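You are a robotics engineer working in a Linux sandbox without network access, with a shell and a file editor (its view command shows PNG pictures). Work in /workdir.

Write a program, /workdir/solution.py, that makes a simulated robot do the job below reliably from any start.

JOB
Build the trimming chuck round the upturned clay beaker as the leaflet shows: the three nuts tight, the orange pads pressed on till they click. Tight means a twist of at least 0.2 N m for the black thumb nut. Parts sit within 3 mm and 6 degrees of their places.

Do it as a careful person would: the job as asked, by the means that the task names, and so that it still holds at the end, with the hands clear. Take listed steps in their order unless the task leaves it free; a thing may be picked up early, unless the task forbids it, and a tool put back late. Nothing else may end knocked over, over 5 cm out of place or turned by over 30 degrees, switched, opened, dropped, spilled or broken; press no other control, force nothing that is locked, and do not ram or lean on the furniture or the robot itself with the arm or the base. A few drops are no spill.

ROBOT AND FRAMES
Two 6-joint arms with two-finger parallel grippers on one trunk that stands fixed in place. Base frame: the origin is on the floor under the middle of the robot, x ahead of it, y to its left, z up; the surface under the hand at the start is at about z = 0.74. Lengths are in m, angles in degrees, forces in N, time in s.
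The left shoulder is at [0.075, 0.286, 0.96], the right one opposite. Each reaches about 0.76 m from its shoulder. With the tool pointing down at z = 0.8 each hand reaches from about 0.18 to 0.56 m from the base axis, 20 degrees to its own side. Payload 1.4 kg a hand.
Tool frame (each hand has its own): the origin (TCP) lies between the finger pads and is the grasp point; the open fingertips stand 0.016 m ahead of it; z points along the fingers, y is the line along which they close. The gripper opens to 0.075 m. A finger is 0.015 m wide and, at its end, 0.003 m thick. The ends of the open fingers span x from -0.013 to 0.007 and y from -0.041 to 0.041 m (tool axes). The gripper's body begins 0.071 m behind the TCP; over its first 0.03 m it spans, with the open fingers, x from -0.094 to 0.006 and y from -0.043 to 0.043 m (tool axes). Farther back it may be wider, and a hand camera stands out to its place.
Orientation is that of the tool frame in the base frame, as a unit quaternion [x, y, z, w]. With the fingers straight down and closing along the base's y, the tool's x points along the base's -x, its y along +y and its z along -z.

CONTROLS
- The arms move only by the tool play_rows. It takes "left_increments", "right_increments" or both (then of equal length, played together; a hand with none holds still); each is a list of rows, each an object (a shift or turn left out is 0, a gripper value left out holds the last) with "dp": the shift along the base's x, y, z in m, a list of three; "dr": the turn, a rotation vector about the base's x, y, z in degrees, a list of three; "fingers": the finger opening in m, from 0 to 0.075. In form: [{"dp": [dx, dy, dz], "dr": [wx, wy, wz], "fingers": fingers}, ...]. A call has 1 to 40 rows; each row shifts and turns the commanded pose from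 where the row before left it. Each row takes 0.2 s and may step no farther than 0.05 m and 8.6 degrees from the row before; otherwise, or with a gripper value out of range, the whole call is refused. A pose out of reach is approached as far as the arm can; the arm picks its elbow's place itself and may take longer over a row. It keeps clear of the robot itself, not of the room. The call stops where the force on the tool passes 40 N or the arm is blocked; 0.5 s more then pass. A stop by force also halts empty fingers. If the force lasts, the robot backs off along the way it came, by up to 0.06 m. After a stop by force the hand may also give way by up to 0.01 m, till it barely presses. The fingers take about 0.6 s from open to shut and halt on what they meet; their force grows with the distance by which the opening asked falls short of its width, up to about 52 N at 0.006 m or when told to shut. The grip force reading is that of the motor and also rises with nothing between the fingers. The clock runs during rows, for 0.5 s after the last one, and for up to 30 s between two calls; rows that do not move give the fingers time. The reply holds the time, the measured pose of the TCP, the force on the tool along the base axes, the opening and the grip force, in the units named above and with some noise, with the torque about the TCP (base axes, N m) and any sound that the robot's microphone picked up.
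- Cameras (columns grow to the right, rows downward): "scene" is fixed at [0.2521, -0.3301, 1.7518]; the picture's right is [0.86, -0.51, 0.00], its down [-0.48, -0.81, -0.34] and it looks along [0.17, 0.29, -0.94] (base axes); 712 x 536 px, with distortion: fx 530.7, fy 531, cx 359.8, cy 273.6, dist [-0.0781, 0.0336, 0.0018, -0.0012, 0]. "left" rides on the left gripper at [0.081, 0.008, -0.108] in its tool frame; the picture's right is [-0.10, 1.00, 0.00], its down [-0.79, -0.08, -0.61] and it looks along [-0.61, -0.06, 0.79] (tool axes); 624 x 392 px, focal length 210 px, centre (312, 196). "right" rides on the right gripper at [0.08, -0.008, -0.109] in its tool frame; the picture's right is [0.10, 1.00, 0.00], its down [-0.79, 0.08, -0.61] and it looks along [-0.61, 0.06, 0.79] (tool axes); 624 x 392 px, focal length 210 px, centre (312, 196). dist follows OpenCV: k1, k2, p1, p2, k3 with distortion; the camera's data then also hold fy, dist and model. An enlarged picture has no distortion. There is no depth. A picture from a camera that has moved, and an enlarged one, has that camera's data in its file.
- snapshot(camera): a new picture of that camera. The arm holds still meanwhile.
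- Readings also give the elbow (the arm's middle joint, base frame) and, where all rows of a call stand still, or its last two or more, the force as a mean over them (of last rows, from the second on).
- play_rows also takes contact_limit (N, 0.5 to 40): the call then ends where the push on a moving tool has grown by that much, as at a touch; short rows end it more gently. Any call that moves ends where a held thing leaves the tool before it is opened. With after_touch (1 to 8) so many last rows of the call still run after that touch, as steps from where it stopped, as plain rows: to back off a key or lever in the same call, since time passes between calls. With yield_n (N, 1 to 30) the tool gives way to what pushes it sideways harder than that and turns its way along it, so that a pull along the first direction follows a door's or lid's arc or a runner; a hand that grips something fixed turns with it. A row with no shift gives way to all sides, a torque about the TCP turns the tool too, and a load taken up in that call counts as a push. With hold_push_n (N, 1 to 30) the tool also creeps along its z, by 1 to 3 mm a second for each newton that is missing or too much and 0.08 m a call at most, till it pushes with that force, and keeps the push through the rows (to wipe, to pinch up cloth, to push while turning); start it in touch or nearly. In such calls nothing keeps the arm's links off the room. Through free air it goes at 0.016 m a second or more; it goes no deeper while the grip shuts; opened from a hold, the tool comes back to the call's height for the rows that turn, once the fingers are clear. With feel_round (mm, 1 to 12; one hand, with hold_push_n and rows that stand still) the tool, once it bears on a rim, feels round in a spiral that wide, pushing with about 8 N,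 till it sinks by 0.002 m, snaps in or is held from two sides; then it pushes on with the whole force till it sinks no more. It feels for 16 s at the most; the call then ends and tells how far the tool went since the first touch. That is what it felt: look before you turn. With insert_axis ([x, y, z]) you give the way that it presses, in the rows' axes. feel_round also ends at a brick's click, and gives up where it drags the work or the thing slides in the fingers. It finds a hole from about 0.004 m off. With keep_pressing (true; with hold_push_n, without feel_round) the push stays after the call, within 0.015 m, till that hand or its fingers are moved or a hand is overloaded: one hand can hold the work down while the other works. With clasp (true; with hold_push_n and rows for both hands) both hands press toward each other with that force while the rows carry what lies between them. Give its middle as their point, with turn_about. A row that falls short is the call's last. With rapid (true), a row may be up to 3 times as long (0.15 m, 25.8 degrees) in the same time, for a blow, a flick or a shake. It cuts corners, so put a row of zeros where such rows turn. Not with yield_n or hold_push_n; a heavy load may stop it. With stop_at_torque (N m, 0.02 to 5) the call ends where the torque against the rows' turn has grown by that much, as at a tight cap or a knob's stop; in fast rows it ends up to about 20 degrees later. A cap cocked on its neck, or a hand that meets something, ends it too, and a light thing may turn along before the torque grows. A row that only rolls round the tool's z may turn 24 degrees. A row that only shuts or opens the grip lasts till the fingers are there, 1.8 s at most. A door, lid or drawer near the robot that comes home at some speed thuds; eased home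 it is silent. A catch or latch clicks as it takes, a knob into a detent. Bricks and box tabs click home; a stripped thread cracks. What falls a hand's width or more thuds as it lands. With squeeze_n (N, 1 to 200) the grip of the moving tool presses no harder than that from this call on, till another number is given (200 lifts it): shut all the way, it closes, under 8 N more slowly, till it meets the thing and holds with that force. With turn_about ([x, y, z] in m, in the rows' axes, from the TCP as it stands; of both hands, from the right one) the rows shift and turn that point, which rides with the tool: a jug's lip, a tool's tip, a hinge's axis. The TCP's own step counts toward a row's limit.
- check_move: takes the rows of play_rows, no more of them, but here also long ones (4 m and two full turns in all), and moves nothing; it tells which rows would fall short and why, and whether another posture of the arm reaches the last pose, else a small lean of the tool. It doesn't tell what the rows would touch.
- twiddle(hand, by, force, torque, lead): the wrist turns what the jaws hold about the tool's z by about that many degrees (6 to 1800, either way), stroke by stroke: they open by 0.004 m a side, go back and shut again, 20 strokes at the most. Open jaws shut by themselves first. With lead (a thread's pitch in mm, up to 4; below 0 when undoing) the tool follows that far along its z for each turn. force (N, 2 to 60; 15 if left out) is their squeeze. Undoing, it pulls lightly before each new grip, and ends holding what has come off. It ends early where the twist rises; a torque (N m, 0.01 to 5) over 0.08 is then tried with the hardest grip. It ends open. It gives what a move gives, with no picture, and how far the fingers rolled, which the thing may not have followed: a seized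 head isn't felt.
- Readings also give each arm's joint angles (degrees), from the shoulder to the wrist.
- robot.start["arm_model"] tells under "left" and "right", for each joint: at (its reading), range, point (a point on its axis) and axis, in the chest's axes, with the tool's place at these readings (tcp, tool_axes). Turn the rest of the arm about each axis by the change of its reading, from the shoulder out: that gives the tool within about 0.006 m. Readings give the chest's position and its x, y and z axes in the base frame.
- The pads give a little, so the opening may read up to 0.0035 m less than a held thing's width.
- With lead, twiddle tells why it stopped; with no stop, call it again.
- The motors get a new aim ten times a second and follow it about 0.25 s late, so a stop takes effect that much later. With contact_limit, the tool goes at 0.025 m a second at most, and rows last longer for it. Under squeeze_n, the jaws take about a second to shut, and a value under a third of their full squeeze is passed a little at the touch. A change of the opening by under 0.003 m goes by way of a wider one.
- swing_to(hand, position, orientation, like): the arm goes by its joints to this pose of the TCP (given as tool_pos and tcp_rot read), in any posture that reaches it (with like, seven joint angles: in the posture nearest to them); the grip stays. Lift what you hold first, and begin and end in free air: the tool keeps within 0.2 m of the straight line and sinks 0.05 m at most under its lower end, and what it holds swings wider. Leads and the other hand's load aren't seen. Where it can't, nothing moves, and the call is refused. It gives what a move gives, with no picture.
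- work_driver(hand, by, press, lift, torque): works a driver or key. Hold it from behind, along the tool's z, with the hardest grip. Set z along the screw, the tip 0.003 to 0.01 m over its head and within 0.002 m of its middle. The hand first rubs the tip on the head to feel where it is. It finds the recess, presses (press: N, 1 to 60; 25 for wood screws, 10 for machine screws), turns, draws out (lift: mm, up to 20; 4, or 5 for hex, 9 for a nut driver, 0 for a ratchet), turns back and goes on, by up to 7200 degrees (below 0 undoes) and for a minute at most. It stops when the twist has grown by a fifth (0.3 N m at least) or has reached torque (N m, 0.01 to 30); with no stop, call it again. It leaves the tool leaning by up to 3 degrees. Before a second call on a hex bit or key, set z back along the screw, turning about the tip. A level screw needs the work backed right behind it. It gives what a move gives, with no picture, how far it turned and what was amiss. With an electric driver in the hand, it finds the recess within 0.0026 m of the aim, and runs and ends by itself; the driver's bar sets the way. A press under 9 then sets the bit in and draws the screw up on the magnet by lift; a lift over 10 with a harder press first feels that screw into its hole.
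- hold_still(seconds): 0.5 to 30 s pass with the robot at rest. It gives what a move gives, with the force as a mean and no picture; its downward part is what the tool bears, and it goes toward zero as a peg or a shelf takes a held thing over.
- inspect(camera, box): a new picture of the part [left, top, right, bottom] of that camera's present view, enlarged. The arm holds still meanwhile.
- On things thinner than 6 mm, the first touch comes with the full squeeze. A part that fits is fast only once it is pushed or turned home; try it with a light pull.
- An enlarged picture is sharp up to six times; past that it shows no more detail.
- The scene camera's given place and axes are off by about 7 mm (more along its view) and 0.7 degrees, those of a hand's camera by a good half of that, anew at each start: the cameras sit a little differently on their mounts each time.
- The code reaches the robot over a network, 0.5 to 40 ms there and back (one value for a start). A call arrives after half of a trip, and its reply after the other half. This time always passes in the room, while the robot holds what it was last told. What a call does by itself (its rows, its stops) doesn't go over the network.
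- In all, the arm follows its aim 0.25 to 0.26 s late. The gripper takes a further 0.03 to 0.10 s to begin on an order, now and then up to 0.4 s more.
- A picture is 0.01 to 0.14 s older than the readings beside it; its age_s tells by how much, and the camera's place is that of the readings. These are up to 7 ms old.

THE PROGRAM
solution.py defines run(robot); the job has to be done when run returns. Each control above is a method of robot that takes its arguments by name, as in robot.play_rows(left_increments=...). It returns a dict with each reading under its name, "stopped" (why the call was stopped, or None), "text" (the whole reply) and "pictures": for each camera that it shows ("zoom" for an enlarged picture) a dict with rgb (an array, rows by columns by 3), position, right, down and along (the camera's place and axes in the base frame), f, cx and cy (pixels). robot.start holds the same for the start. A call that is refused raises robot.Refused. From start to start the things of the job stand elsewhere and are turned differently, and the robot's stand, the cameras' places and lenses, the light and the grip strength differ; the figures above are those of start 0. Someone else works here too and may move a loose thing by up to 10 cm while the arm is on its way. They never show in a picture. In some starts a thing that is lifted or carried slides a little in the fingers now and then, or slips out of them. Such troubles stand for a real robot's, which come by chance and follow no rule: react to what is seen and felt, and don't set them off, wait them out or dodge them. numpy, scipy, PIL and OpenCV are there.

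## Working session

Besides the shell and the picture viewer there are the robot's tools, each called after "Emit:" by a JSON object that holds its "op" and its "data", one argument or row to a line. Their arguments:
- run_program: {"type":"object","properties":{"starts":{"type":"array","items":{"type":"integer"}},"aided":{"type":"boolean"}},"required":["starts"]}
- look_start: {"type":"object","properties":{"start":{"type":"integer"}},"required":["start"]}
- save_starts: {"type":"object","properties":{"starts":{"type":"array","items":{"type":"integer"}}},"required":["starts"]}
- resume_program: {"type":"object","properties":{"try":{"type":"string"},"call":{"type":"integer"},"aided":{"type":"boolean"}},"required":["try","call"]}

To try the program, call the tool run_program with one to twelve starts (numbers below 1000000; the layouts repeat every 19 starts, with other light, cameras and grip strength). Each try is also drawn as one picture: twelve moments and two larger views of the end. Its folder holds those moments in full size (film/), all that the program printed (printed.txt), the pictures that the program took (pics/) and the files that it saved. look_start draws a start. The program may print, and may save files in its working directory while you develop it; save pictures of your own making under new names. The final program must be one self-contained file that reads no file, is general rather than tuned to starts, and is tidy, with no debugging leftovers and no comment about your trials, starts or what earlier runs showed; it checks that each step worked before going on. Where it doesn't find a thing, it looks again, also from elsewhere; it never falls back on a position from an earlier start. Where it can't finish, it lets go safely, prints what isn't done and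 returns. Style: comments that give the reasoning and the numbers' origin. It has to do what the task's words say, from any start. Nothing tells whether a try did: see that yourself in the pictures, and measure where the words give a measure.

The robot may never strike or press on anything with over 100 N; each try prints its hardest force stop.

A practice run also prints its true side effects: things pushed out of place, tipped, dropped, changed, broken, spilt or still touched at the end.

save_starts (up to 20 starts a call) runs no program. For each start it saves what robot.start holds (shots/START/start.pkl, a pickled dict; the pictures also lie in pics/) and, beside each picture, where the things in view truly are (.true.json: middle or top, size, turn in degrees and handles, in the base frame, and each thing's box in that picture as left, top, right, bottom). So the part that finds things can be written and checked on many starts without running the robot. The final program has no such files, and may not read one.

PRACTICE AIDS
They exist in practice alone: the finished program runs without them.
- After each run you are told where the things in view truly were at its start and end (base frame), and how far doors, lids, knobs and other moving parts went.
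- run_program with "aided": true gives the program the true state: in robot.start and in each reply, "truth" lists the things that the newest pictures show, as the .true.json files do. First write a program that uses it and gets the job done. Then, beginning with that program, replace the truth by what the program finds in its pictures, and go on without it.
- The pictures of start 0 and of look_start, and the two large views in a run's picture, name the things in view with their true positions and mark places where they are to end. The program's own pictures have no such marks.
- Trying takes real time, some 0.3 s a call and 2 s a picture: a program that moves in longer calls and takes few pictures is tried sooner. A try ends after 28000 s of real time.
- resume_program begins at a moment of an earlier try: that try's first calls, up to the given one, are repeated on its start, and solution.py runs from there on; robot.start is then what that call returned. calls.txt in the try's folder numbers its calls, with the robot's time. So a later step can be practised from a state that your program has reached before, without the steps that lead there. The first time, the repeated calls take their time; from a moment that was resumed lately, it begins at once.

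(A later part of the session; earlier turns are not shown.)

```bash
cd /workdir && sed -n 2280,2725p solution.py
```

```text
        """
        rakes = [other for other in self.loose("slider") if other is not thing and self.takeable(other)]
        relief, body, best = self.relief(thing), part_skin("slider", 5 * MM), (np.inf,)
        for then, angle, shifts in sorted(self.rake_ways(thing, later), key=by_score) if rakes else ():
            for slope in np.arange(15, 166, 15) * DEG if then + 6 < best[0] else ():
                pose = rake_pose(thing, angle, slope)
                if relief.clearance(carry(pose, body) + shifts[:, None]).min() > 5 * MM:
                    hold = self.costs_at("slider", shifted(pose, shifts[0]), relief, [shifts[-1] - shifts[0]],
                                         rise=40 * MM, slack=4 * MM)
                    cost = then + hold[:, PITCHES < 46 * DEG].min()     # as it can be taken off the table
                    if cost < best[0]:
                        best = cost, angle, slope, shifts
        if best[0] == np.inf:
            return False
        cost, angle, slope, shifts = best
        start = shifted(rake_pose(thing, angle, slope), shifts[0])
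        arm = self.fetch(rakes, start, 40 * MM, [shifts[-1] - shifts[0]]).arm

        def beside(shift, height=0.0):
            pose = self.holding(arm, shifted(rake_pose(thing, angle, slope), shift), None, height)
            return pulled_in(arm, [pose], 2 * MM)[0]

        self.travel(arm, beside(shifts[0], 40 * MM))
        self.check_hold(arm)
        for height in (15 * MM, 0.0):
            self.find_again(thing, 40 * MM, arm)
            arm.glide(beside(shifts[0], height))
        self.find_again(thing, 40 * MM, arm)
        arm.glide(beside(shifts[-1]), 4 * MM)
        for height in (0.0, 40 * MM):
            arm.glide(beside(shifts[-1] + shifts[0], height))
        thing.pose, thing.spread = shifted(thing.pose, shifts[-1]), doubt((8, 8, 0.2), (0.1, 0.1, 15))
        thing.watched = False
        self.find_again(thing, 35 * MM, arm)
        self.put_aside(arm)
        return True


# ---------------------------------------------------------------- the chuck

# The leaflet's steps 2 to 9, in its order. For each kind of part: what guides it, the middle of
# the mouth (stud's tip, hole, ...) on that guide, the heights over the plate's face of that mouth
# and of the part's underside when it is home, and how far from the plate's middle it then stands.
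SOCKET_CIRCLE = STUD_CIRCLE - SLIDER_SPAN
STEPS = {
    "slider": ("plate", (STUD_CIRCLE, 0, STUD_HEIGHT), STUD_HEIGHT, 0.0, SOCKET_CIRCLE),
    "nut": ("plate", (STUD_CIRCLE, 0, STUD_HEIGHT), STUD_HEIGHT, SLIDER_BAR, STUD_CIRCLE),
    "pin": ("plate", (0, 0, 0), 0.0, -PIN_HOLE, 0.0),
    "cone": ("pin", (0, 0, 46 * MM), 46 * MM - PIN_HOLE, 0.0, 0.0),
    "beaker": ("plate", (0, 0, 0), 46 * MM - PIN_HOLE, 0.0, 0.0),
    "rod": ("slider", (0, 0, SOCKET_MOUTH), SOCKET_MOUTH, SOCKET_FLOOR, SOCKET_CIRCLE),
    "pad": ("rod", (0, 0, 72 * MM), SOCKET_FLOOR + 72 * MM, SOCKET_FLOOR + ROD_COLLAR, SOCKET_CIRCLE),
    "spinner": ("beaker", (0, 0, 105 * MM), 105 * MM, 105 * MM, 0.0),
}
PLAY = doubt(0.7, 1)        # how much a fitted part can shift and rock in its seat
THREAD_PITCH = 1 * MM
TIGHT = 0.45                # N m; twice what is asked leaves room for error in the reading
TRIES = 6                   # at any one step, before giving up


class Seat:
    """One place in the chuck and the part that sits there."""

    def __init__(self, kind, slot, plate, below):
        self.kind, self.slot, self.plate, self.below = kind, slot, plate, below
        self.thing, self.done, self.clicked = None, False, False
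        self.point, mouth, self.level, radius = STEPS[kind][1:]
        self.depth = mouth - self.level
        self.ghost = Thing(kind, plate.pose @ SLOTS[slot] @ frame((radius, 0, self.level)))
        # A nut only drops as far as the start of its thread, some 7 mm short of home.
        self.home = 9 * MM if kind == "nut" else 2.3 * MM

    def __str__(self):
        return self.kind + (f" {self.slot + 1}" if KIT[self.kind] > 1 else "")

    @property
    def guide(self):
        return self.below.thing if self.below else self.plate

    @property
    def mouth(self):
        """The frame of the mouth, upright, where the guide was last seen."""
        pose = self.guide.pose if self.below else self.plate.pose @ SLOTS[self.slot]
        x, y, _ = carry(pose, self.point)
        if self.kind == "spinner":  # midway, it is true both to the beaker and to the plate
            x, y = (np.array([x, y]) + self.plate.place[:2]) / 2
        return upright(x, y, PLATE_FACE + self.level + self.depth, heading(pose))

    @property
    def goal(self):
        return self.mouth @ frame((-SLIDER_SPAN if self.kind == "slider" else 0, 0, -self.depth))

    def offset(self, pose):
        """How far a part at that pose is to the side of the mouth's axis, and above home."""
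        hole = pose @ frame((SLIDER_SPAN if self.kind == "slider" else 0, 0, 0))
        return apart(hole, self.mouth), pose[2, 3] - self.goal[2, 3]

    def on_rails(self, height):
        return self.kind == "slider" and height < 2 * RAIL_HEIGHT

    def holds(self, pose, doubtful=0.0):
        """Whether a part at that pose, give or take what is doubtful of it, is home.

        The limits leave some margin on the 3 mm and 6 degrees that are allowed. A pad that has
        clicked can only be where its rod is, and would take the rod along if it were lifted.
        """
        aside, above = np.array(self.offset(pose)) - max(doubtful, 6 * MM * self.clicked)
        true = tilt(pose) < (10 if doubtful or self.clicked else 4.5) * DEG
        return true and aside < (1.6 if self.kind == "spinner" else 2.8) * MM and above < self.home


class RackHole(Seat):
    """A hole in the rack, as the seat for a rod that has to be put back."""

    kind, guide, depth, home, clicked = "rod", None, RACK_DEPTH, 8 * MM, False

    def __init__(self, rack, hole):
        self.guide, self.hole = rack, hole

    def __str__(self):
        return "rod for the rack"

    @property
    def mouth(self):
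        return upright(*(self.guide.pose @ self.hole)[:2, 3], TABLE + self.hole[2, 3] + RACK_DEPTH)


class Job(Hands):
    """Builds the chuck seat by seat, and takes stock afresh whenever something goes wrong."""

    def __init__(self, robot):
        super().__init__(robot)
        self.seats = []
        # A fit that breaks down numerically is a mishap like any other.
        self.mishaps = Trouble, robot.Refused, ValueError, cv2.error

    def lay_out(self):
        self.anchor()
        for kind, (guide, *_) in STEPS.items():
            below = [seat for seat in self.seats if seat.kind == guide] or [None]
            for slot in range(KIT[kind]):
                self.seats.append(Seat(kind, slot, self.plate, below[slot % len(below)]))
        self.survey()
        self.ghosts = [seat.ghost for seat in self.seats]

    def look_ahead(self):
        """Fetch now, while the plate is still low, what the growing chuck would put out of reach."""
        order = list(STEPS)
        for kind in order:
            later = [ghost for ghost in self.ghosts if order.index(ghost.kind) <= order.index(kind)]
            gone = [thing for earlier in order[:order.index(kind)] for thing in self.loose(earlier)]
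            for thing in self.loose(kind):
                on_table = thing.place[2] < TABLE + 2 * MM and not thing.fallen
                if on_table and not self.takeable(thing, *gone, extra=later):
                    self.free_up(thing, later)

    def next_seat(self):
        """The open seat of the earliest step; the farthest first, lest near parts bar the way."""
        waiting = [seat for seat in self.seats if not seat.done]
        return max((seat for seat in waiting if seat.kind == waiting[0].kind), default=None,
                   key=lambda seat: min(arm.bearing(seat.mouth[:3, 3])[1] for arm in self.arms))

    def fill(self, seat):
        """Put a part into a seat, unless one is there already."""
        things = self.loose(seat.kind)
        if not things:
            raise Trouble(f"no loose {seat.kind} is to be seen")
        thing = next((thing for thing in things if seat.holds(thing.pose)), None)
        if thing is None:
            # What has fallen goes first, before it can roll on or get in the way.
            strays = [thing for thing in things if thing.fallen or thing.place[2] > TABLE + 10 * MM]
            move = self.fetch(strays or things, seat.goal, seat.depth + 15 * MM)
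            thing = move.thing
            self.insert(move.arm, seat, move.placed)
        elif seat.kind == "pad" and not seat.clicked:
            move = self.plan(thing, seat.goal, 15 * MM)
            self.grasp(move)
            self.click(move.arm, seat, move.taken)
            self.let_go(move.arm)
        seat.thing, thing.fitted, thing.spread = thing, True, PLAY

    def insert(self, arm, seat, azimuth):
        """Put the held part into its seat, let go, and see that it sits there."""
        thing, guide, arm.heard_click = arm.held, seat.guide, False
        self.travel(arm, self.holding(arm, seat.goal, azimuth, seat.depth + 15 * MM))
        centre = seat.mouth[:3, 3]
        lowest = self.holding(arm, seat.goal, azimuth)
        self.make_room(arm, [lowest])
        cameras = arm, self.take_post(arm, centre, lowest)

        def see():
            if guide.spread is not None:
                guide.spread = PLAY
            wanted = [thing] if guide.fitted else [thing, guide]
            if not self.look(wanted, centre, max(thing.shape.reach, 25 * MM), *cameras):
                self.check_hold(arm, cameras[1])
            return seat.offset(thing.pose)

        for count, stir in enumerate(np.linspace(2.5, 5, 8) * MM):
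            if count % 3 == 0:      # take bearings, and again if the part keeps catching
                rim = seat.depth
                if count:
                    arm.glide(self.holding(arm, seat.goal, azimuth, rim + 15 * MM))
                self.look([self.plate if guide.fitted else guide], centre, 0.1, *cameras, thorough=True)
                self.check_hold(arm, cameras[1])
            for _ in range(3):
                arm.glide(self.holding(arm, seat.goal, azimuth, rim + 3 * MM))
                if see()[0] < 1.0 * MM:
                    break
            self.work_in(arm, seat, azimuth, stir)
            arm.grip_spread = arm.grip_spread + doubt(1, 1)     # a push may shift it in the grip
            aside, above = see()
            if above < seat.home or (seat.kind == "pad" and arm.heard_click):
                break
            rim = RAIL_HEIGHT if seat.on_rails(above) else seat.depth
        else:
            raise Trouble(f"the {seat} will not go in")
        # No snug fit centres the beaker and the spinner, so that is done by eye.
        for enough in np.array([0.7, 0.8, 1.0, 1.2, 1.4]) * MM if seat.kind in ("beaker", "spinner") else ():
            if aside > enough:
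                arm.glide(self.holding(arm, seat.goal, azimuth, 2.5 * MM))
                self.lower(arm, seat.goal, azimuth, -0.5 * MM)
                aside, _ = see()
        if seat.kind == "pad":
            self.click(arm, seat, azimuth)
        self.let_go(arm)
        self.find_again(thing, 10 * MM, *cameras)
        if not seat.holds(thing.pose):
            raise Trouble(f"the {seat} does not sit right")

    def set_down(self, arm, pose, azimuth):
        """A rod only stands in the rack, where it has to be worked in like any other seat."""
        thing = arm.held
        if thing.kind != "rod" or azimuth is None:
            return super().set_down(arm, pose, azimuth)
        rack = self.loose("rack")[0]
        seat = RackHole(rack, min(RACK_HOLES, key=lambda hole: apart(rack.pose @ hole, pose)))
        self.insert(arm, seat, azimuth)
        thing.pose, thing.spread = seat.goal, STANDING

    def work_in(self, arm, seat, azimuth, stir):
        """Lower the part; where it catches on a rim, stir it under a light push and go on."""
        goal, caught = seat.goal, np.inf
        for _ in range(4):
            height = self.lower(arm, goal, azimuth, (-3.5 if seat.depth else -0.5) * MM, leg=3 * MM)
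            if height < seat.home or height > caught - 1.5 * MM or not seat.depth:
                return
            caught, poses = height, []
            for share in np.r_[np.linspace(0.25, 1, 26), 0]:    # two and a half widening rounds
                way = share * stir * np.array([np.cos(21 * share), np.sin(21 * share), 0])
                if seat.on_rails(height):   # its stud holds one end, so it is swung about that
                    pivot = frame((SLIDER_SPAN, 0, 0))
                    poses.append(goal @ pivot @ upright(0, 0, 0, 1.6 * way[0] / SLIDER_SPAN) @ inverse(pivot))
                else:
                    poses.append(shifted(goal, way))
            arm.reach_for([self.holding(arm, pose, azimuth, height - 3 * MM) for pose in poses])

    def click(self, arm, seat, azimuth):
        """Press a pad on until it has been heard to click; 14 mm of lag is about 20 N."""
        for give in np.array([5, 8, 11, 14]) * MM:
            self.lower(arm, seat.goal, azimuth, -20 * MM, leg=3 * MM, give=give)
            seat.clicked = arm.heard_click
            if seat.clicked:
                return
        raise Trouble(f"the {seat} did not click")

    # ------------------------------------------------------------ nuts

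    def strokes(self, nut):
        """The arm, pitch and run of azimuths (falling: clockwise) that turn a nut the most."""
        sunk = [nut.place[0], nut.place[1], PLATE_FACE + SLIDER_BAR]
        relief, best = self.relief(nut), (0, None)
        tables = [self.costs("nut", place, relief, spare=RELEASE, slack=4 * MM)
                  for place in (nut.place, sunk)]
        for arm, table in zip(self.arms, np.maximum(*tables)):
            ahead = round(arm.bearing(nut.place)[0] / TURN_STEP)
            turns = np.arange(ahead + 17, ahead - 18, -1)   # wider strokes would miss the axis
            for pitch, costs in zip(PITCHES, table):
                costs = costs[turns % len(AZIMUTHS)]
                runs, count = ndimage.label(np.isfinite(costs))
                for run in (runs == i + 1 for i in range(count)):
                    failures = sum(move.arm is arm and move.pitch == pitch for move in self.failed)
                    worth = (run.sum() - 1) / (4 + costs[run].mean()) / (1 + failures)
                    if worth > best[0]:
                        best = worth, (arm, pitch, turns[run] * TURN_STEP)
        if best[1] is None:
            raise Trouble("no hand can turn the nut")
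        return best[1]

    def tighten(self, seat):
        """Run a nut down its stud, turning the leaning hand about the stud's axis, and seat it."""
        nut = seat.thing
        arm, pitch, azimuths = self.strokes(nut)
        self.last_move = Move(0, nut, arm, pitch, azimuths[0], azimuths[-1], PLAIN, seat.goal)
        span = azimuths[0] - azimuths[-1]
        azimuths = np.linspace(azimuths[0], azimuths[-1], int(span / (8 * DEG)) + 2)
        frictions = []      # the torque read at the end of free strokes is the joints' own

        def grip(azimuth, height):
            return grip_pose("nut", raised(seat.goal, height), azimuth, pitch)

        def stroke(height):
            """Turn once through the azimuths; whether the nut came tight."""
            friction, twists = np.clip(np.median(frictions or [0]), 0, 0.3), []
            azimuth = azimuths[0]
            while azimuth > azimuths[-1]:
                if twists and twists[-1] > 0.15:    # it bears: go on in small steps
                    azimuth -= 5 * DEG
                    arm.reach_for([grip(azimuth, height)] * 2)
                elif arm.reach_for([grip(a, height - THREAD_PITCH * (azimuths[0] - a) / (2 * np.pi))
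                                    for a in azimuths[azimuths < azimuth]], stop_at_torque=0.3):
                    frictions.append(arm.torque[2])
                    return False
                else:
                    azimuth += min(wrap(azimuth_of(arm.pose) - azimuth), 0) - 5 * DEG
                    arm.reach_for([grip(azimuth, height)] * 2)
                twists.append(arm.torque[2] - friction)
                if twists[-1] >= TIGHT:
                    break
            arm.play([arm.reading] * 2)
            # A weak grip slides round the nut before the full twist is reached.
            return twists[-1] >= TIGHT or sum(twist > 0.3 for twist in twists) >= 5

        self.straddle(arm, nut, azimuths[-1], pitch, spare=RELEASE)
        self.make_room(arm, [grip(azimuth, 0) for azimuth in azimuths])
        for count in range(int(12 * 2 * np.pi / span)):     # six or seven turns are due
            back = [azimuth for azimuth in azimuths[::-1] if wrap(azimuth - azimuth_of(arm.pose)) > 0]
            arm.follow([grip(azimuth, seat.offset(nut.pose)[1]) for azimuth in [*back, azimuths[0]]])
            nut.spread = doubt((0.4, 0.4, 1), 0.7)
            if count % 3 == 0:
                self.find_again(nut, 15 * MM, arm)
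            arm.set_fingers(0.0)
            if abs(arm.opening - GRIPS["nut"][0] * MM) > 4.5 * MM:
                raise Trouble("the fingers missed the nut")
            # A push of 3 N starts the thread; after that the hand only follows its lead.
            height = seat.offset(nut.pose)[1]
            tight = stroke(height - 1.5 * MM * (height > 4.5 * MM))
            arm.set_fingers(open_for("nut", RELEASE))
            if tight:
                break
            nut.pose = raised(nut.pose, -THREAD_PITCH * span / (2 * np.pi))
        else:
            raise Trouble(f"{seat} does not come tight")
        self.rise_from(arm, nut)
        self.find_again(nut, 15 * MM, arm)
        if seat.offset(nut.pose)[1] > 2.5 * MM:
            raise Trouble(f"{seat} binds before it is down")

    # ------------------------------------------------------------ the whole

    def still_holds(self, arm):
        """Feel whether the part is still between the fingers; if not, note where it fell."""
        thing = arm.held
        if thing:
            arm.set_fingers(0.0)
            if arm.opening < (GRIPS[thing.kind][0] - 5) * MM:
                self.things.remove(thing)
                self.dropped.append(thing)
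                thing.pose, arm.held = arm.pose @ arm.grip, None
        return arm.held is not None

    def free_hands(self):
        """After a mishap: put down what is still held, open the fingers and lift them clear."""
        for arm in self.arms:
            if not self.still_holds(arm):
                arm.set_fingers(min(arm.opening + 2 * RELEASE, WIDE_OPEN), squeeze_n=200)
            clear = pulled_in(arm, [raised(arm.pose, 35 * MM)], 4 * MM)[0]     # past the deepest seat
            if clear[2, 3] < 1.0:
                arm.reach_for(between(arm.pose, clear, 6 * MM))
            if arm.held:
                with contextlib.suppress(Trouble):
                    self.put_aside(arm)
            if self.still_holds(arm):   # there is no better place for it than straight down
                pose = arm.pose @ arm.grip
                with contextlib.suppress(Trouble):
                    self.lower(arm, pose, None, TABLE - pose[2, 3] - 5 * MM)
                self.dropped.append(arm.held)
                self.let_go(arm)

    def inspect(self):
        """With the hands clear, see that every part that shows is still in its place.

        From up here the cameras are good to some 3 mm only, so this is no measure of the fit
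        (that was taken from close by) but tells if anything has been knocked since.
        """
        self.face_both(20 * DEG)
        for seat in self.seats:
            thing = seat.thing
            thing.spread = PLAY
            pictures = [self.eyes.shoot(arm, thing.middle, thing.shape.reach + 30 * MM)
                        for arm in (*self.arms, None)]
            share = self.eyes.study(pictures, [thing])[thing]
            if share is not None and (share < GONE or not seat.holds(thing.pose, 3 * MM)):
                if seat.kind == "spinner":  # nothing rests on it, so it can be put on again
                    seat.thing, seat.done, thing.fitted = None, False, False
                raise Trouble(f"the {seat} has not stayed in its place")

    def build(self):
        """Work through the leaflet; after any mishap, free the hands and take stock afresh."""
        failures, stale = collections.Counter(), False
        while True:
            step, self.last_move = "taking stock", None
            try:
                if stale:
                    self.free_hands()
                    self.survey()
                step = "clearing the way"
                if failures[step] < 3:      # it is only a precaution
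                    self.look_ahead()
                while seat := self.next_seat():
                    step = str(seat)
                    self.check_table()
                    if seat.thing is None:
                        self.fill(seat)
                    if seat.kind == "nut":
                        self.tighten(seat)
                    seat.done, self.last_move = True, None
                    self.failed.clear()
                step = "the last look"
                return self.inspect()
            except self.mishaps as trouble:
                failures[step] += 1
                if failures[step] == TRIES:
                    raise Trouble(f"{step}: {trouble}") from trouble
                if self.last_move:
                    self.failed.append(self.last_move)
                stale = True


def run(robot):
    job = Job(robot)
    try:
        job.lay_out()
        job.build()
    except job.mishaps as trouble:
        with contextlib.suppress(*job.mishaps):
            job.free_hands()
            job.face_both(None)
        undone = [str(seat) for seat in job.seats if not seat.done] or ["the check of the whole chuck"]
        print(f"Gave up at {trouble}. Not done: {', '.join(undone) if job.seats else 'everything'}.")
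    else:
        print("The chuck is built: the nuts are tight and the pads have clicked.")
```

Emit:
{"op": "run_program", "data": {
  "starts": [200,201,202,203,204,205,206,207,208,209],
  "aided": false
}}

```text
start 200: the program ran to its end; ended at 1164 s after 1011 calls; force stops 0; side effects: none; picture: runs/049_start200/film.png
truly, at the start (base frame, m): chuck plate middle [0.493, 0.352, 0.77], turned -43.0 degrees; centre pin middle [0.624, 0.051, 0.763], turned 36.0 degrees; centring cone middle [0.785, 0.238, 0.752], turned 75.0 degrees; leather-hard beaker middle [0.684, 0.136, 0.792], turned -94.0 degrees; trimming spinner middle [0.676, 0.409, 0.749], turned 126.0 degrees; chuck slider middle [0.084, 0.486, 0.751], turned 159.0 degrees; chuck rod middle [0.453, 0.119, 0.781], turned -29.0 degrees; chuck slider middle [0.353, 0.603, 0.751], turned 121.0 degrees; chuck rod middle [0.492, 0.097, 0.781], turned -29.0 degrees; chuck slider middle [0.402, 0.501, 0.751], turned 162.0 degrees; chuck rod middle [0.53, 0.075, 0.781], turned -29.0 degrees; black thumb nut middle [0.616, 0.241, 0.747], turned -163.0 degrees; chuck pad middle [0.286, 0.318, 0.749], turned -84.0 degrees; black thumb nut middle [0.168, 0.548, 0.747], turned -152.0 degrees; chuck pad middle [0.333, 0.46, 0.749], turned 63.0 degrees; black thumb nut middle [0.546, 0.574, 0.747], turned 117.0 degrees
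truly, at the end (base frame, m): chuck plate middle [0.493, 0.352, 0.77], turned -43.0 degrees; centre pin middle [0.624, 0.051, 0.763], turned 36.0 degrees; centring cone middle [0.732, 0.253, 0.752], turned 77.0 degrees; leather-hard beaker middle [0.684, 0.136, 0.792], turned -94.0 degrees; trimming spinner middle [0.676, 0.409, 0.749], turned 126.0 degrees; chuck slider middle [0.514, 0.282, 0.787], turned -73.0 degrees; chuck rod middle [0.453, 0.119, 0.781], turned -29.0 degrees; chuck slider middle [0.11, 0.451, 0.751], turned 83.0 degrees; chuck rod middle [0.492, 0.097, 0.781], turned -29.0 degrees; chuck slider middle [0.543, 0.406, 0.787], turned 47.0 degrees; chuck rod middle [0.53, 0.075, 0.781], turned -29.0 degrees; black thumb nut middle [0.616, 0.241, 0.747], turned -163.0 degrees; chuck pad middle [0.286, 0.318, 0.749], turned -84.0 degrees; black thumb nut middle [0.168, 0.548, 0.747], turned -152.0 degrees; chuck pad middle [0.333, 0.46, 0.749], turned 63.0 degrees; black thumb nut middle [0.546, 0.574, 0.747], turned 117.0 degrees
Gave up at slider 2: no loose slider is to be seen. Not done: slider 2, nut 1, nut 2, nut 3, pin, cone, beaker, rod 1, rod 2, rod 3, pad 1, pad 2, pad 3, spinner.

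start 201: the program ran to its end; ended at 1548 s after 1056 calls; force stops 0; side effects: none; picture: runs/049_start201/film.png
truly, at the start (base frame, m): chuck plate middle [0.529, -0.159, 0.77], turned -93.0 degrees; centre pin middle [0.391, -0.333, 0.763], turned -113.0 degrees; centring cone middle [0.325, -0.485, 0.752], turned -57.0 degrees; leather-hard beaker middle [0.585, -0.535, 0.792], turned -40.0 degrees; trimming spinner middle [0.301, -0.268, 0.749], turned -81.0 degrees; chuck slider middle [0.307, -0.128, 0.751], turned -133.0 degrees; chuck rod middle [0.455, -0.384, 0.781], turned -99.0 degrees; chuck slider middle [0.51, 0.097, 0.751], turned 101.0 degrees; chuck rod middle [0.447, -0.428, 0.781], turned -99.0 degrees; chuck slider middle [0.298, 0.047, 0.751], turned 157.0 degrees; chuck rod middle [0.44, -0.471, 0.781], turned -99.0 degrees; black thumb nut middle [0.308, -0.046, 0.747], turned 174.0 degrees; chuck pad middle [0.54, 0.171, 0.749], turned 88.0 degrees; black thumb nut middle [0.475, 0.007, 0.747], turned 40.0 degrees; chuck pad middle [0.606, 0.1, 0.749], turned -87.0 degrees; black thumb nut middle [0.377, 0.015, 0.747], turned 153.0 degrees
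truly, at the end (base frame, m): chuck plate middle [0.53, -0.159, 0.77], turned -94.0 degrees; leather-hard beaker middle [0.53, -0.16, 0.828], turned 5.0 degrees; trimming spinner middle [0.53, -0.16, 0.89], turned -106.0 degrees; chuck slider middle [0.489, -0.22, 0.787], turned -124.0 degrees; chuck slider middle [0.603, -0.164, 0.787], turned -4.0 degrees; chuck rod middle [0.508, -0.115, 0.816], turned -55.0 degrees; chuck slider middle [0.498, -0.095, 0.787], turned 116.0 degrees; chuck rod middle [0.502, -0.201, 0.816], turned -25.0 degrees; black thumb nut middle [0.489, -0.077, 0.795], turned 114.0 degrees; chuck pad middle [0.581, -0.162, 0.848], turned 13.0 degrees; black thumb nut middle [0.479, -0.236, 0.795], turned -28.0 degrees; chuck pad middle [0.508, -0.115, 0.848], turned -127.0 degrees; black thumb nut middle [0.621, -0.165, 0.795], turned 69.0 degrees; chuck pad middle [0.502, -0.201, 0.848], turned 45.0 degrees; rod block middle [0.451, -0.406, 0.752], turned -99.0 degrees; witness cone middle [0.482, 0.315, 0.764], turned -82.0 degrees
The chuck is built: the nuts are tight and the pads have clicked.

start 202: the program ran to its end; ended at 662 s after 734 calls; force stops 0; side effects: none; picture: runs/049_start202/film.png
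truly, at the start (base frame, m): chuck plate middle [0.593, -0.106, 0.77], turned -94.0 degrees; centre pin middle [0.756, -0.365, 0.763], turned 96.0 degrees; centring cone middle [0.643, -0.313, 0.752], turned -16.0 degrees; leather-hard beaker middle [0.417, -0.452, 0.792], turned -7.0 degrees; trimming spinner middle [0.642, -0.476, 0.749], turned 17.0 degrees; chuck slider middle [0.685, 0.236, 0.751], turned -179.0 degrees; chuck rod middle [0.384, -0.248, 0.781], turned -124.0 degrees; chuck slider middle [0.324, 0.023, 0.751], turned 74.0 degrees; chuck rod middle [0.359, -0.284, 0.781], turned -124.0 degrees; chuck slider middle [0.352, 0.183, 0.751], turned 112.0 degrees; chuck rod middle [0.335, -0.321, 0.781], turned -124.0 degrees; black thumb nut middle [0.555, -0.297, 0.747], turned -134.0 degrees; chuck pad middle [0.432, 0.054, 0.749], turned 123.0 degrees; black thumb nut middle [0.427, -0.039, 0.747], turned 103.0 degrees; chuck pad middle [0.627, 0.072, 0.749], turned -81.0 degrees; black thumb nut middle [0.368, 0.257, 0.747], turned 0.0 degrees
truly, at the end (base frame, m): chuck plate middle [0.593, -0.106, 0.77], turned -94.0 degrees; centre pin middle [0.756, -0.365, 0.763], turned 96.0 degrees; centring cone middle [0.643, -0.313, 0.752], turned -16.0 degrees; leather-hard beaker middle [0.417, -0.452, 0.792], turned -7.0 degrees; trimming spinner middle [0.642, -0.476, 0.749], turned 17.0 degrees; chuck slider middle [0.561, -0.041, 0.787], turned 116.0 degrees; chuck rod middle [0.384, -0.248, 0.781], turned -124.0 degrees; chuck slider middle [0.666, -0.11, 0.787], turned -4.0 degrees; chuck rod middle [0.359, -0.284, 0.781], turned -124.0 degrees; chuck slider middle [0.374, 0.068, 0.751], turned -87.0 degrees; chuck rod middle [0.335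, -0.321, 0.781], turned -124.0 degrees; black thumb nut middle [0.555, -0.297, 0.747], turned -134.0 degrees; chuck pad middle [0.432, 0.054, 0.749], turned 123.0 degrees; black thumb nut middle [0.427, -0.039, 0.747], turned 103.0 degrees; chuck pad middle [0.627, 0.072, 0.749], turned -81.0 degrees; black thumb nut middle [0.368, 0.257, 0.747], turned 0.0 degrees
Gave up at slider 2: the slider was not between the fingers. Not done: slider 2, nut 1, nut 2, nut 3, pin, cone, beaker, rod 1, rod 2, rod 3, pad 1, pad 2, pad 3, spinner.

start 203: the program ran to its end; ended at 1855 s after 1174 calls; force stops 0; side effects: none; picture: runs/049_start203/film.png
truly, at the start (base frame, m): chuck plate middle [0.572, -0.12, 0.77], turned -89.0 degrees; centre pin middle [0.52, -0.34, 0.763], turned 6.0 degrees; centring cone middle [0.324, -0.16, 0.752], turned 128.0 degrees; leather-hard beaker middle [0.716, -0.382, 0.792], turned -78.0 degrees; trimming spinner middle [0.362, -0.434, 0.749], turned 81.0 degrees; chuck slider middle [0.269, 0.072, 0.751], turned -86.0 degrees; chuck rod middle [0.475, -0.318, 0.781], turned -90.0 degrees; chuck slider middle [0.648, 0.177, 0.751], turned 53.0 degrees; chuck rod middle [0.475, -0.362, 0.781], turned -90.0 degrees; chuck slider middle [0.411, 0.154, 0.751], turned 137.0 degrees; chuck rod middle [0.475, -0.406, 0.781], turned -90.0 degrees; black thumb nut middle [0.388, 0.062, 0.747], turned -99.0 degrees; chuck pad middle [0.362, -0.06, 0.749], turned 39.0 degrees; black thumb nut middle [0.444, 0.031, 0.747], turned 83.0 degrees; chuck pad middle [0.669, 0.058, 0.749], turned -148.0 degrees; black thumb nut middle [0.563, 0.148, 0.747], turned 105.0 degrees
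truly, at the end (base frame, m): chuck plate middle [0.572, -0.12, 0.77], turned -89.0 degrees; leather-hard beaker middle [0.573, -0.12, 0.828], turned -48.0 degrees; trimming spinner middle [0.572, -0.12, 0.89], turned 131.0 degrees; chuck slider middle [0.534, -0.058, 0.787], turned 121.0 degrees; chuck slider middle [0.537, -0.183, 0.787], turned -119.0 degrees; chuck rod middle [0.548, -0.163, 0.816], turned -25.0 degrees; chuck slider middle [0.645, -0.119, 0.787], turned 1.0 degrees; chuck rod middle [0.546, -0.078, 0.816], turned -45.0 degrees; black thumb nut middle [0.664, -0.118, 0.795], turned 174.0 degrees; chuck pad middle [0.623, -0.119, 0.848], turned -1.0 degrees; black thumb nut middle [0.524, -0.041, 0.795], turned 21.0 degrees; chuck pad middle [0.548, -0.163, 0.848], turned -148.0 degrees; black thumb nut middle [0.527, -0.2, 0.795], turned -10.0 degrees; chuck pad middle [0.546, -0.078, 0.848], turned -121.0 degrees; rod block middle [0.475, -0.34, 0.752], turned -90.0 degrees; witness cone middle [0.532, 0.365, 0.764], turned -82.0 degrees
The chuck is built: the nuts are tight and the pads have clicked.

start 204: the program ran to its end; ended at 1627 s after 1037 calls; force stops 0; side effects: none; picture: runs/049_start204/film.png
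truly, at the start (base frame, m): chuck plate middle [0.536, -0.113, 0.77], turned -91.0 degrees; centre pin middle [0.583, -0.259, 0.763], turned -143.0 degrees; centring cone middle [0.52, -0.307, 0.752], turned -90.0 degrees; leather-hard beaker middle [0.538, -0.414, 0.792], turned 78.0 degrees; trimming spinner middle [0.651, -0.277, 0.749], turned 141.0 degrees; chuck slider middle [0.488, 0.155, 0.751], turned -178.0 degrees; chuck rod middle [0.372, -0.25, 0.781], turned -89.0 degrees; chuck slider middle [0.416, 0.034, 0.751], turned -1.0 degrees; chuck rod middle [0.373, -0.294, 0.781], turned -89.0 degrees; chuck slider middle [0.278, 0.073, 0.751], turned -170.0 degrees; chuck rod middle [0.374, -0.338, 0.781], turned -89.0 degrees; black thumb nut middle [0.358, -0.071, 0.747], turned -64.0 degrees; chuck pad middle [0.71, 0.151, 0.749], turned 109.0 degrees; black thumb nut middle [0.673, 0.039, 0.747], turned -155.0 degrees; chuck pad middle [0.489, 0.071, 0.749], turned -105.0 degrees; black thumb nut middle [0.341, 0.161, 0.747], turned -114.0 degrees
truly, at the end (base frame, m): chuck plate middle [0.535, -0.113, 0.77], turned -91.0 degrees; centre pin middle [0.535, -0.113, 0.785], turned -118.0 degrees; centring cone middle [0.535, -0.113, 0.788], turned 10.0 degrees; leather-hard beaker middle [0.535, -0.113, 0.828], turned 108.0 degrees; trimming spinner middle [0.535, -0.113, 0.89], turned 161.0 degrees; chuck slider middle [0.497, -0.176, 0.787], turned -121.0 degrees; chuck rod middle [0.511, -0.069, 0.816], turned -80.0 degrees; chuck slider middle [0.609, -0.115, 0.787], turned -1.0 degrees; chuck rod middle [0.509, -0.156, 0.816], turned -34.0 degrees; chuck slider middle [0.501, -0.049, 0.787], turned 118.0 degrees; chuck rod middle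 [0.586, -0.114, 0.816], turned -9.0 degrees; black thumb nut middle [0.491, -0.032, 0.795], turned -111.0 degrees; chuck pad middle [0.509, -0.156, 0.848], turned 100.0 degrees; black thumb nut middle [0.487, -0.191, 0.795], turned 126.0 degrees; chuck pad middle [0.586, -0.114, 0.848], turned -146.0 degrees; black thumb nut middle [0.627, -0.115, 0.795], turned 162.0 degrees
The chuck is built: the nuts are tight and the pads have clicked.

start 205: the program ran to its end; ended at 1647 s after 1125 calls; force stops 0; side effects: none; picture: runs/049_start205/film.png
truly, at the start (base frame, m): chuck plate middle [0.513, -0.115, 0.77], turned -90.0 degrees; centre pin middle [0.62, -0.441, 0.763], turned -91.0 degrees; centring cone middle [0.553, -0.391, 0.752], turned 126.0 degrees; leather-hard beaker middle [0.283, -0.204, 0.792], turned -113.0 degrees; trimming spinner middle [0.517, -0.301, 0.749], turned 47.0 degrees; chuck slider middle [0.538, 0.213, 0.751], turned 161.0 degrees; chuck rod middle [0.431, -0.306, 0.781], turned -89.0 degrees; chuck slider middle [0.569, 0.119, 0.751], turned 37.0 degrees; chuck rod middle [0.432, -0.35, 0.781], turned -89.0 degrees; chuck slider middle [0.324, 0.154, 0.751], turned -45.0 degrees; chuck rod middle [0.433, -0.394, 0.781], turned -89.0 degrees; black thumb nut middle [0.304, -0.022, 0.747], turned 35.0 degrees; chuck pad middle [0.319, -0.112, 0.749], turned 64.0 degrees; black thumb nut middle [0.421, 0.049, 0.747], turned -151.0 degrees; chuck pad middle [0.666, -0.016, 0.749], turned -59.0 degrees; black thumb nut middle [0.756, 0.166, 0.747], turned 17.0 degrees
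truly, at the end (base frame, m): chuck plate middle [0.513, -0.115, 0.77], turned -90.0 degrees; leather-hard beaker middle [0.512, -0.115, 0.828], turned -138.0 degrees; trimming spinner middle [0.512, -0.114, 0.89], turned 67.0 degrees; chuck slider middle [0.477, -0.052, 0.787], turned 120.0 degrees; chuck slider middle [0.586, -0.115, 0.787], turned 0.0 degrees; chuck rod middle [0.488, -0.157, 0.816], turned -24.0 degrees; chuck slider middle [0.477, -0.177, 0.787], turned -121.0 degrees; chuck rod middle [0.489, -0.072, 0.816], turned -49.0 degrees; black thumb nut middle [0.467, -0.035, 0.795], turned -22.0 degrees; chuck pad middle [0.564, -0.115, 0.848], turned 28.0 degrees; black thumb nut middle [0.605, -0.115, 0.795], turned 152.0 degrees; chuck pad middle [0.488, -0.157, 0.848], turned -54.0 degrees; black thumb nut middle [0.467, -0.195, 0.795], turned -43.0 degrees; chuck pad middle [0.489, -0.072, 0.848], turned -136.0 degrees; rod block middle [0.431, -0.328, 0.752], turned -89.0 degrees; witness cone middle [0.482, 0.365, 0.764], turned -82.0 degrees
The chuck is built: the nuts are tight and the pads have clicked.

start 206: the program ran to its end; ended at 1726 s after 1109 calls; force stops 0; side effects: none; picture: runs/049_start206/film.png
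truly, at the start (base frame, m): chuck plate middle [0.585, -0.265, 0.77], turned 88.0 degrees; centre pin middle [0.442, -0.193, 0.763], turned -85.0 degrees; centring cone middle [0.323, -0.542, 0.752], turned 165.0 degrees; leather-hard beaker middle [0.567, -0.494, 0.792], turned 92.0 degrees; trimming spinner middle [0.325, -0.444, 0.749], turned 172.0 degrees; chuck slider middle [0.517, 0.017, 0.751], turned -107.0 degrees; chuck rod middle [0.425, -0.418, 0.781], turned -90.0 degrees; chuck slider middle [0.45, -0.075, 0.751], turned 130.0 degrees; chuck rod middle [0.425, -0.462, 0.781], turned -90.0 degrees; chuck slider middle [0.234, -0.024, 0.751], turned -30.0 degrees; chuck rod middle [0.425, -0.506, 0.781], turned -90.0 degrees; black thumb nut middle [0.365, -0.28, 0.747], turned -106.0 degrees; chuck pad middle [0.637, 0.057, 0.749], turned -95.0 degrees; black thumb nut middle [0.371, 0.151, 0.747], turned 145.0 degrees; chuck pad middle [0.346, -0.142, 0.749], turned -140.0 degrees; black thumb nut middle [0.443, 0.008, 0.747], turned 91.0 degrees
truly, at the end (base frame, m): chuck plate middle [0.585, -0.265, 0.77], turned 88.0 degrees; centre pin middle [0.585, -0.265, 0.785], turned -98.0 degrees; centring cone middle [0.585, -0.265, 0.788], turned -150.0 degrees; leather-hard beaker middle [0.586, -0.265, 0.828], turned 117.0 degrees; trimming spinner middle [0.586, -0.264, 0.89], turned -148.0 degrees; chuck slider middle [0.619, -0.329, 0.787], turned -61.0 degrees; chuck rod middle [0.612, -0.221, 0.816], turned -100.0 degrees; chuck slider middle [0.623, -0.202, 0.787], turned 58.0 degrees; chuck rod middle [0.609, -0.31, 0.816], turned -33.0 degrees; chuck slider middle [0.513, -0.263, 0.787], turned 179.0 degrees; chuck rod middle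 [0.535, -0.263, 0.816], turned -60.0 degrees; black thumb nut middle [0.493, -0.262, 0.795], turned -156.0 degrees; chuck pad middle [0.535, -0.263, 0.848], turned -130.0 degrees; black thumb nut middle [0.629, -0.346, 0.795], turned 41.0 degrees; chuck pad middle [0.612, -0.221, 0.848], turned -114.0 degrees; black thumb nut middle [0.633, -0.186, 0.795], turned -1.0 degrees
The chuck is built: the nuts are tight and the pads have clicked.

start 207: the program ran to its end; ended at 1897 s after 1233 calls; force stops 0; side effects: none; picture: runs/049_start207/film.png
truly, at the start (base frame, m): chuck plate middle [0.624, -0.154, 0.77], turned 90.0 degrees; centre pin middle [0.423, -0.143, 0.763], turned -115.0 degrees; centring cone middle [0.482, -0.49, 0.752], turned 44.0 degrees; leather-hard beaker middle [0.306, -0.252, 0.792], turned 59.0 degrees; trimming spinner middle [0.699, -0.332, 0.749], turned -21.0 degrees; chuck slider middle [0.371, 0.202, 0.751], turned 143.0 degrees; chuck rod middle [0.475, -0.263, 0.781], turned -89.0 degrees; chuck slider middle [0.691, 0.018, 0.751], turned -73.0 degrees; chuck rod middle [0.475, -0.307, 0.781], turned -89.0 degrees; chuck slider middle [0.42, 0.01, 0.751], turned -90.0 degrees; black thumb nut middle [0.586, 0.179, 0.747], turned 152.0 degrees; chuck pad middle [0.619, 0.099, 0.749], turned 59.0 degrees; black thumb nut middle [0.271, 0.013, 0.747], turned -12.0 degrees; chuck pad middle [0.616, 0.011, 0.749], turned -150.0 degrees; black thumb nut middle [0.541, 0.075, 0.747], turned -44.0 degrees; chuck pad middle [0.475, 0.043, 0.749], turned 116.0 degrees
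truly, at the end (base frame, m): chuck plate middle [0.624, -0.154, 0.77], turned 89.0 degrees; centre pin middle [0.624, -0.154, 0.785], turned -113.0 degrees; leather-hard beaker middle [0.625, -0.155, 0.828], turned 19.0 degrees; trimming spinner middle [0.625, -0.154, 0.89], turned -6.0 degrees; chuck slider middle [0.661, -0.09, 0.787], turned 59.0 degrees; chuck rod middle [0.649, -0.197, 0.816], turned -60.0 degrees; chuck slider middle [0.551, -0.153, 0.787], turned 179.0 degrees; chuck rod middle [0.65, -0.11, 0.816], turned -109.0 degrees; chuck slider middle [0.66, -0.217, 0.787], turned -61.0 degrees; chuck rod middle [0.574, -0.154, 0.816], turned -84.0 degrees; black thumb nut middle [0.532, -0.153, 0.795], turned 85.0 degrees; chuck pad middle [0.649, -0.197, 0.848], turned 87.0 degrees; black thumb nut middle [0.669, -0.234, 0.795], turned -145.0 degrees; chuck pad middle [0.574, -0.154, 0.848], turned -144.0 degrees; black thumb nut middle [0.671, -0.074, 0.795], turned -107.0 degrees; chuck pad middle [0.65, -0.11, 0.848], turned 135.0 degrees
The chuck is built: the nuts are tight and the pads have clicked.

start 208: the program ran to its end; ended at 1828 s after 1125 calls; force stops 0; side effects: none; picture: runs/049_start208/film.png
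truly, at the start (base frame, m): chuck plate middle [0.575, -0.121, 0.77], turned -87.0 degrees; centre pin middle [0.295, -0.28, 0.763], turned -166.0 degrees; centring cone middle [0.746, -0.375, 0.752], turned -86.0 degrees; leather-hard beaker middle [0.494, -0.51, 0.792], turned -37.0 degrees; trimming spinner middle [0.74, -0.047, 0.749], turned 124.0 degrees; chuck slider middle [0.408, 0.252, 0.751], turned 87.0 degrees; chuck rod middle [0.469, -0.335, 0.781], turned -88.0 degrees; chuck slider middle [0.342, 0.073, 0.751], turned 53.0 degrees; chuck rod middle [0.471, -0.379, 0.781], turned -88.0 degrees; chuck slider middle [0.407, -0.175, 0.751], turned -169.0 degrees; chuck rod middle [0.473, -0.423, 0.781], turned -88.0 degrees; black thumb nut middle [0.595, 0.205, 0.747], turned -11.0 degrees; chuck pad middle [0.513, 0.098, 0.749], turned -159.0 degrees; black thumb nut middle [0.356, 0.171, 0.747], turned -62.0 degrees; chuck pad middle [0.627, 0.1, 0.749], turned -44.0 degrees; black thumb nut middle [0.582, 0.031, 0.747], turned -19.0 degrees
truly, at the end (base frame, m): chuck plate middle [0.575, -0.121, 0.77], turned -88.0 degrees; centring cone middle [0.575, -0.121, 0.788], turned -20.0 degrees; leather-hard beaker middle [0.575, -0.121, 0.828], turned 8.0 degrees; trimming spinner middle [0.576, -0.122, 0.89], turned 127.0 degrees; chuck slider middle [0.541, -0.186, 0.787], turned -118.0 degrees; chuck rod middle [0.626, -0.118, 0.816], turned -78.0 degrees; chuck slider middle [0.648, -0.118, 0.787], turned 2.0 degrees; chuck rod middle [0.549, -0.078, 0.816], turned -53.0 degrees; chuck slider middle [0.536, -0.059, 0.787], turned 122.0 degrees; chuck rod middle [0.552, -0.165, 0.816], turned -13.0 degrees; black thumb nut middle [0.526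, -0.043, 0.795], turned -78.0 degrees; chuck pad middle [0.549, -0.078, 0.848], turned 175.0 degrees; black thumb nut middle [0.667, -0.117, 0.795], turned -151.0 degrees; chuck pad middle [0.552, -0.165, 0.848], turned -15.0 degrees; black thumb nut middle [0.532, -0.202, 0.795], turned -45.0 degrees; chuck pad middle [0.626, -0.118, 0.848], turned -124.0 degrees
The chuck is built: the nuts are tight and the pads have clicked.

start 209: the program ran to its end; ended at 1628 s after 1094 calls; force stops 0; side effects: none; picture: runs/049_start209/film.png
truly, at the start (base frame, m): chuck plate middle [0.513, -0.115, 0.77], turned -90.0 degrees; centre pin middle [0.598, -0.263, 0.763], turned 0.0 degrees; centring cone middle [0.519, -0.387, 0.752], turned 78.0 degrees; leather-hard beaker middle [0.29, -0.29, 0.792], turned 79.0 degrees; trimming spinner middle [0.656, -0.302, 0.749], turned 128.0 degrees; chuck slider middle [0.682, -0.15, 0.751], turned -37.0 degrees; chuck rod middle [0.421, -0.349, 0.781], turned -86.0 degrees; chuck slider middle [0.544, 0.112, 0.751], turned -133.0 degrees; chuck rod middle [0.424, -0.393, 0.781], turned -86.0 degrees; chuck slider middle [0.379, 0.211, 0.751], turned 5.0 degrees; chuck rod middle [0.427, -0.437, 0.781], turned -86.0 degrees; black thumb nut middle [0.467, 0.051, 0.747], turned 68.0 degrees; chuck pad middle [0.562, 0.186, 0.749], turned -111.0 degrees; black thumb nut middle [0.645, 0.127, 0.747], turned -64.0 degrees; chuck pad middle [0.276, -0.056, 0.749], turned -100.0 degrees; black thumb nut middle [0.367, -0.05, 0.747], turned 24.0 degrees
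truly, at the end (base frame, m): chuck plate middle [0.513, -0.115, 0.77], turned -90.0 degrees; centring cone middle [0.513, -0.115, 0.788], turned 87.0 degrees; leather-hard beaker middle [0.513, -0.116, 0.828], turned 59.0 degrees; trimming spinner middle [0.513, -0.115, 0.89], turned 153.0 degrees; chuck slider middle [0.476, -0.178, 0.787], turned -120.0 degrees; chuck rod middle [0.564, -0.115, 0.816], turned -81.0 degrees; chuck slider middle [0.477, -0.052, 0.787], turned 119.0 degrees; chuck rod middle [0.488, -0.073, 0.816], turned -43.0 degrees; chuck slider middle [0.586, -0.115, 0.787], turned -1.0 degrees; chuck rod middle [0.488, -0.158, 0.816], turned -11.0 degrees; black thumb nut middle [0.605, -0.115, 0.795], turned -5.0 degrees; chuck pad middle [0.488, -0.073, 0.848], turned -152.0 degrees; black thumb nut middle [0.466, -0.195, 0.795], turned -151.0 degrees; chuck pad middle [0.564, -0.115, 0.848], turned -161.0 degrees; black thumb nut middle [0.467, -0.035, 0.795], turned -39.0 degrees; chuck pad middle [0.488, -0.158, 0.848], turned 2.0 degrees
The chuck is built: the nuts are tight and the pads have clicked.
```

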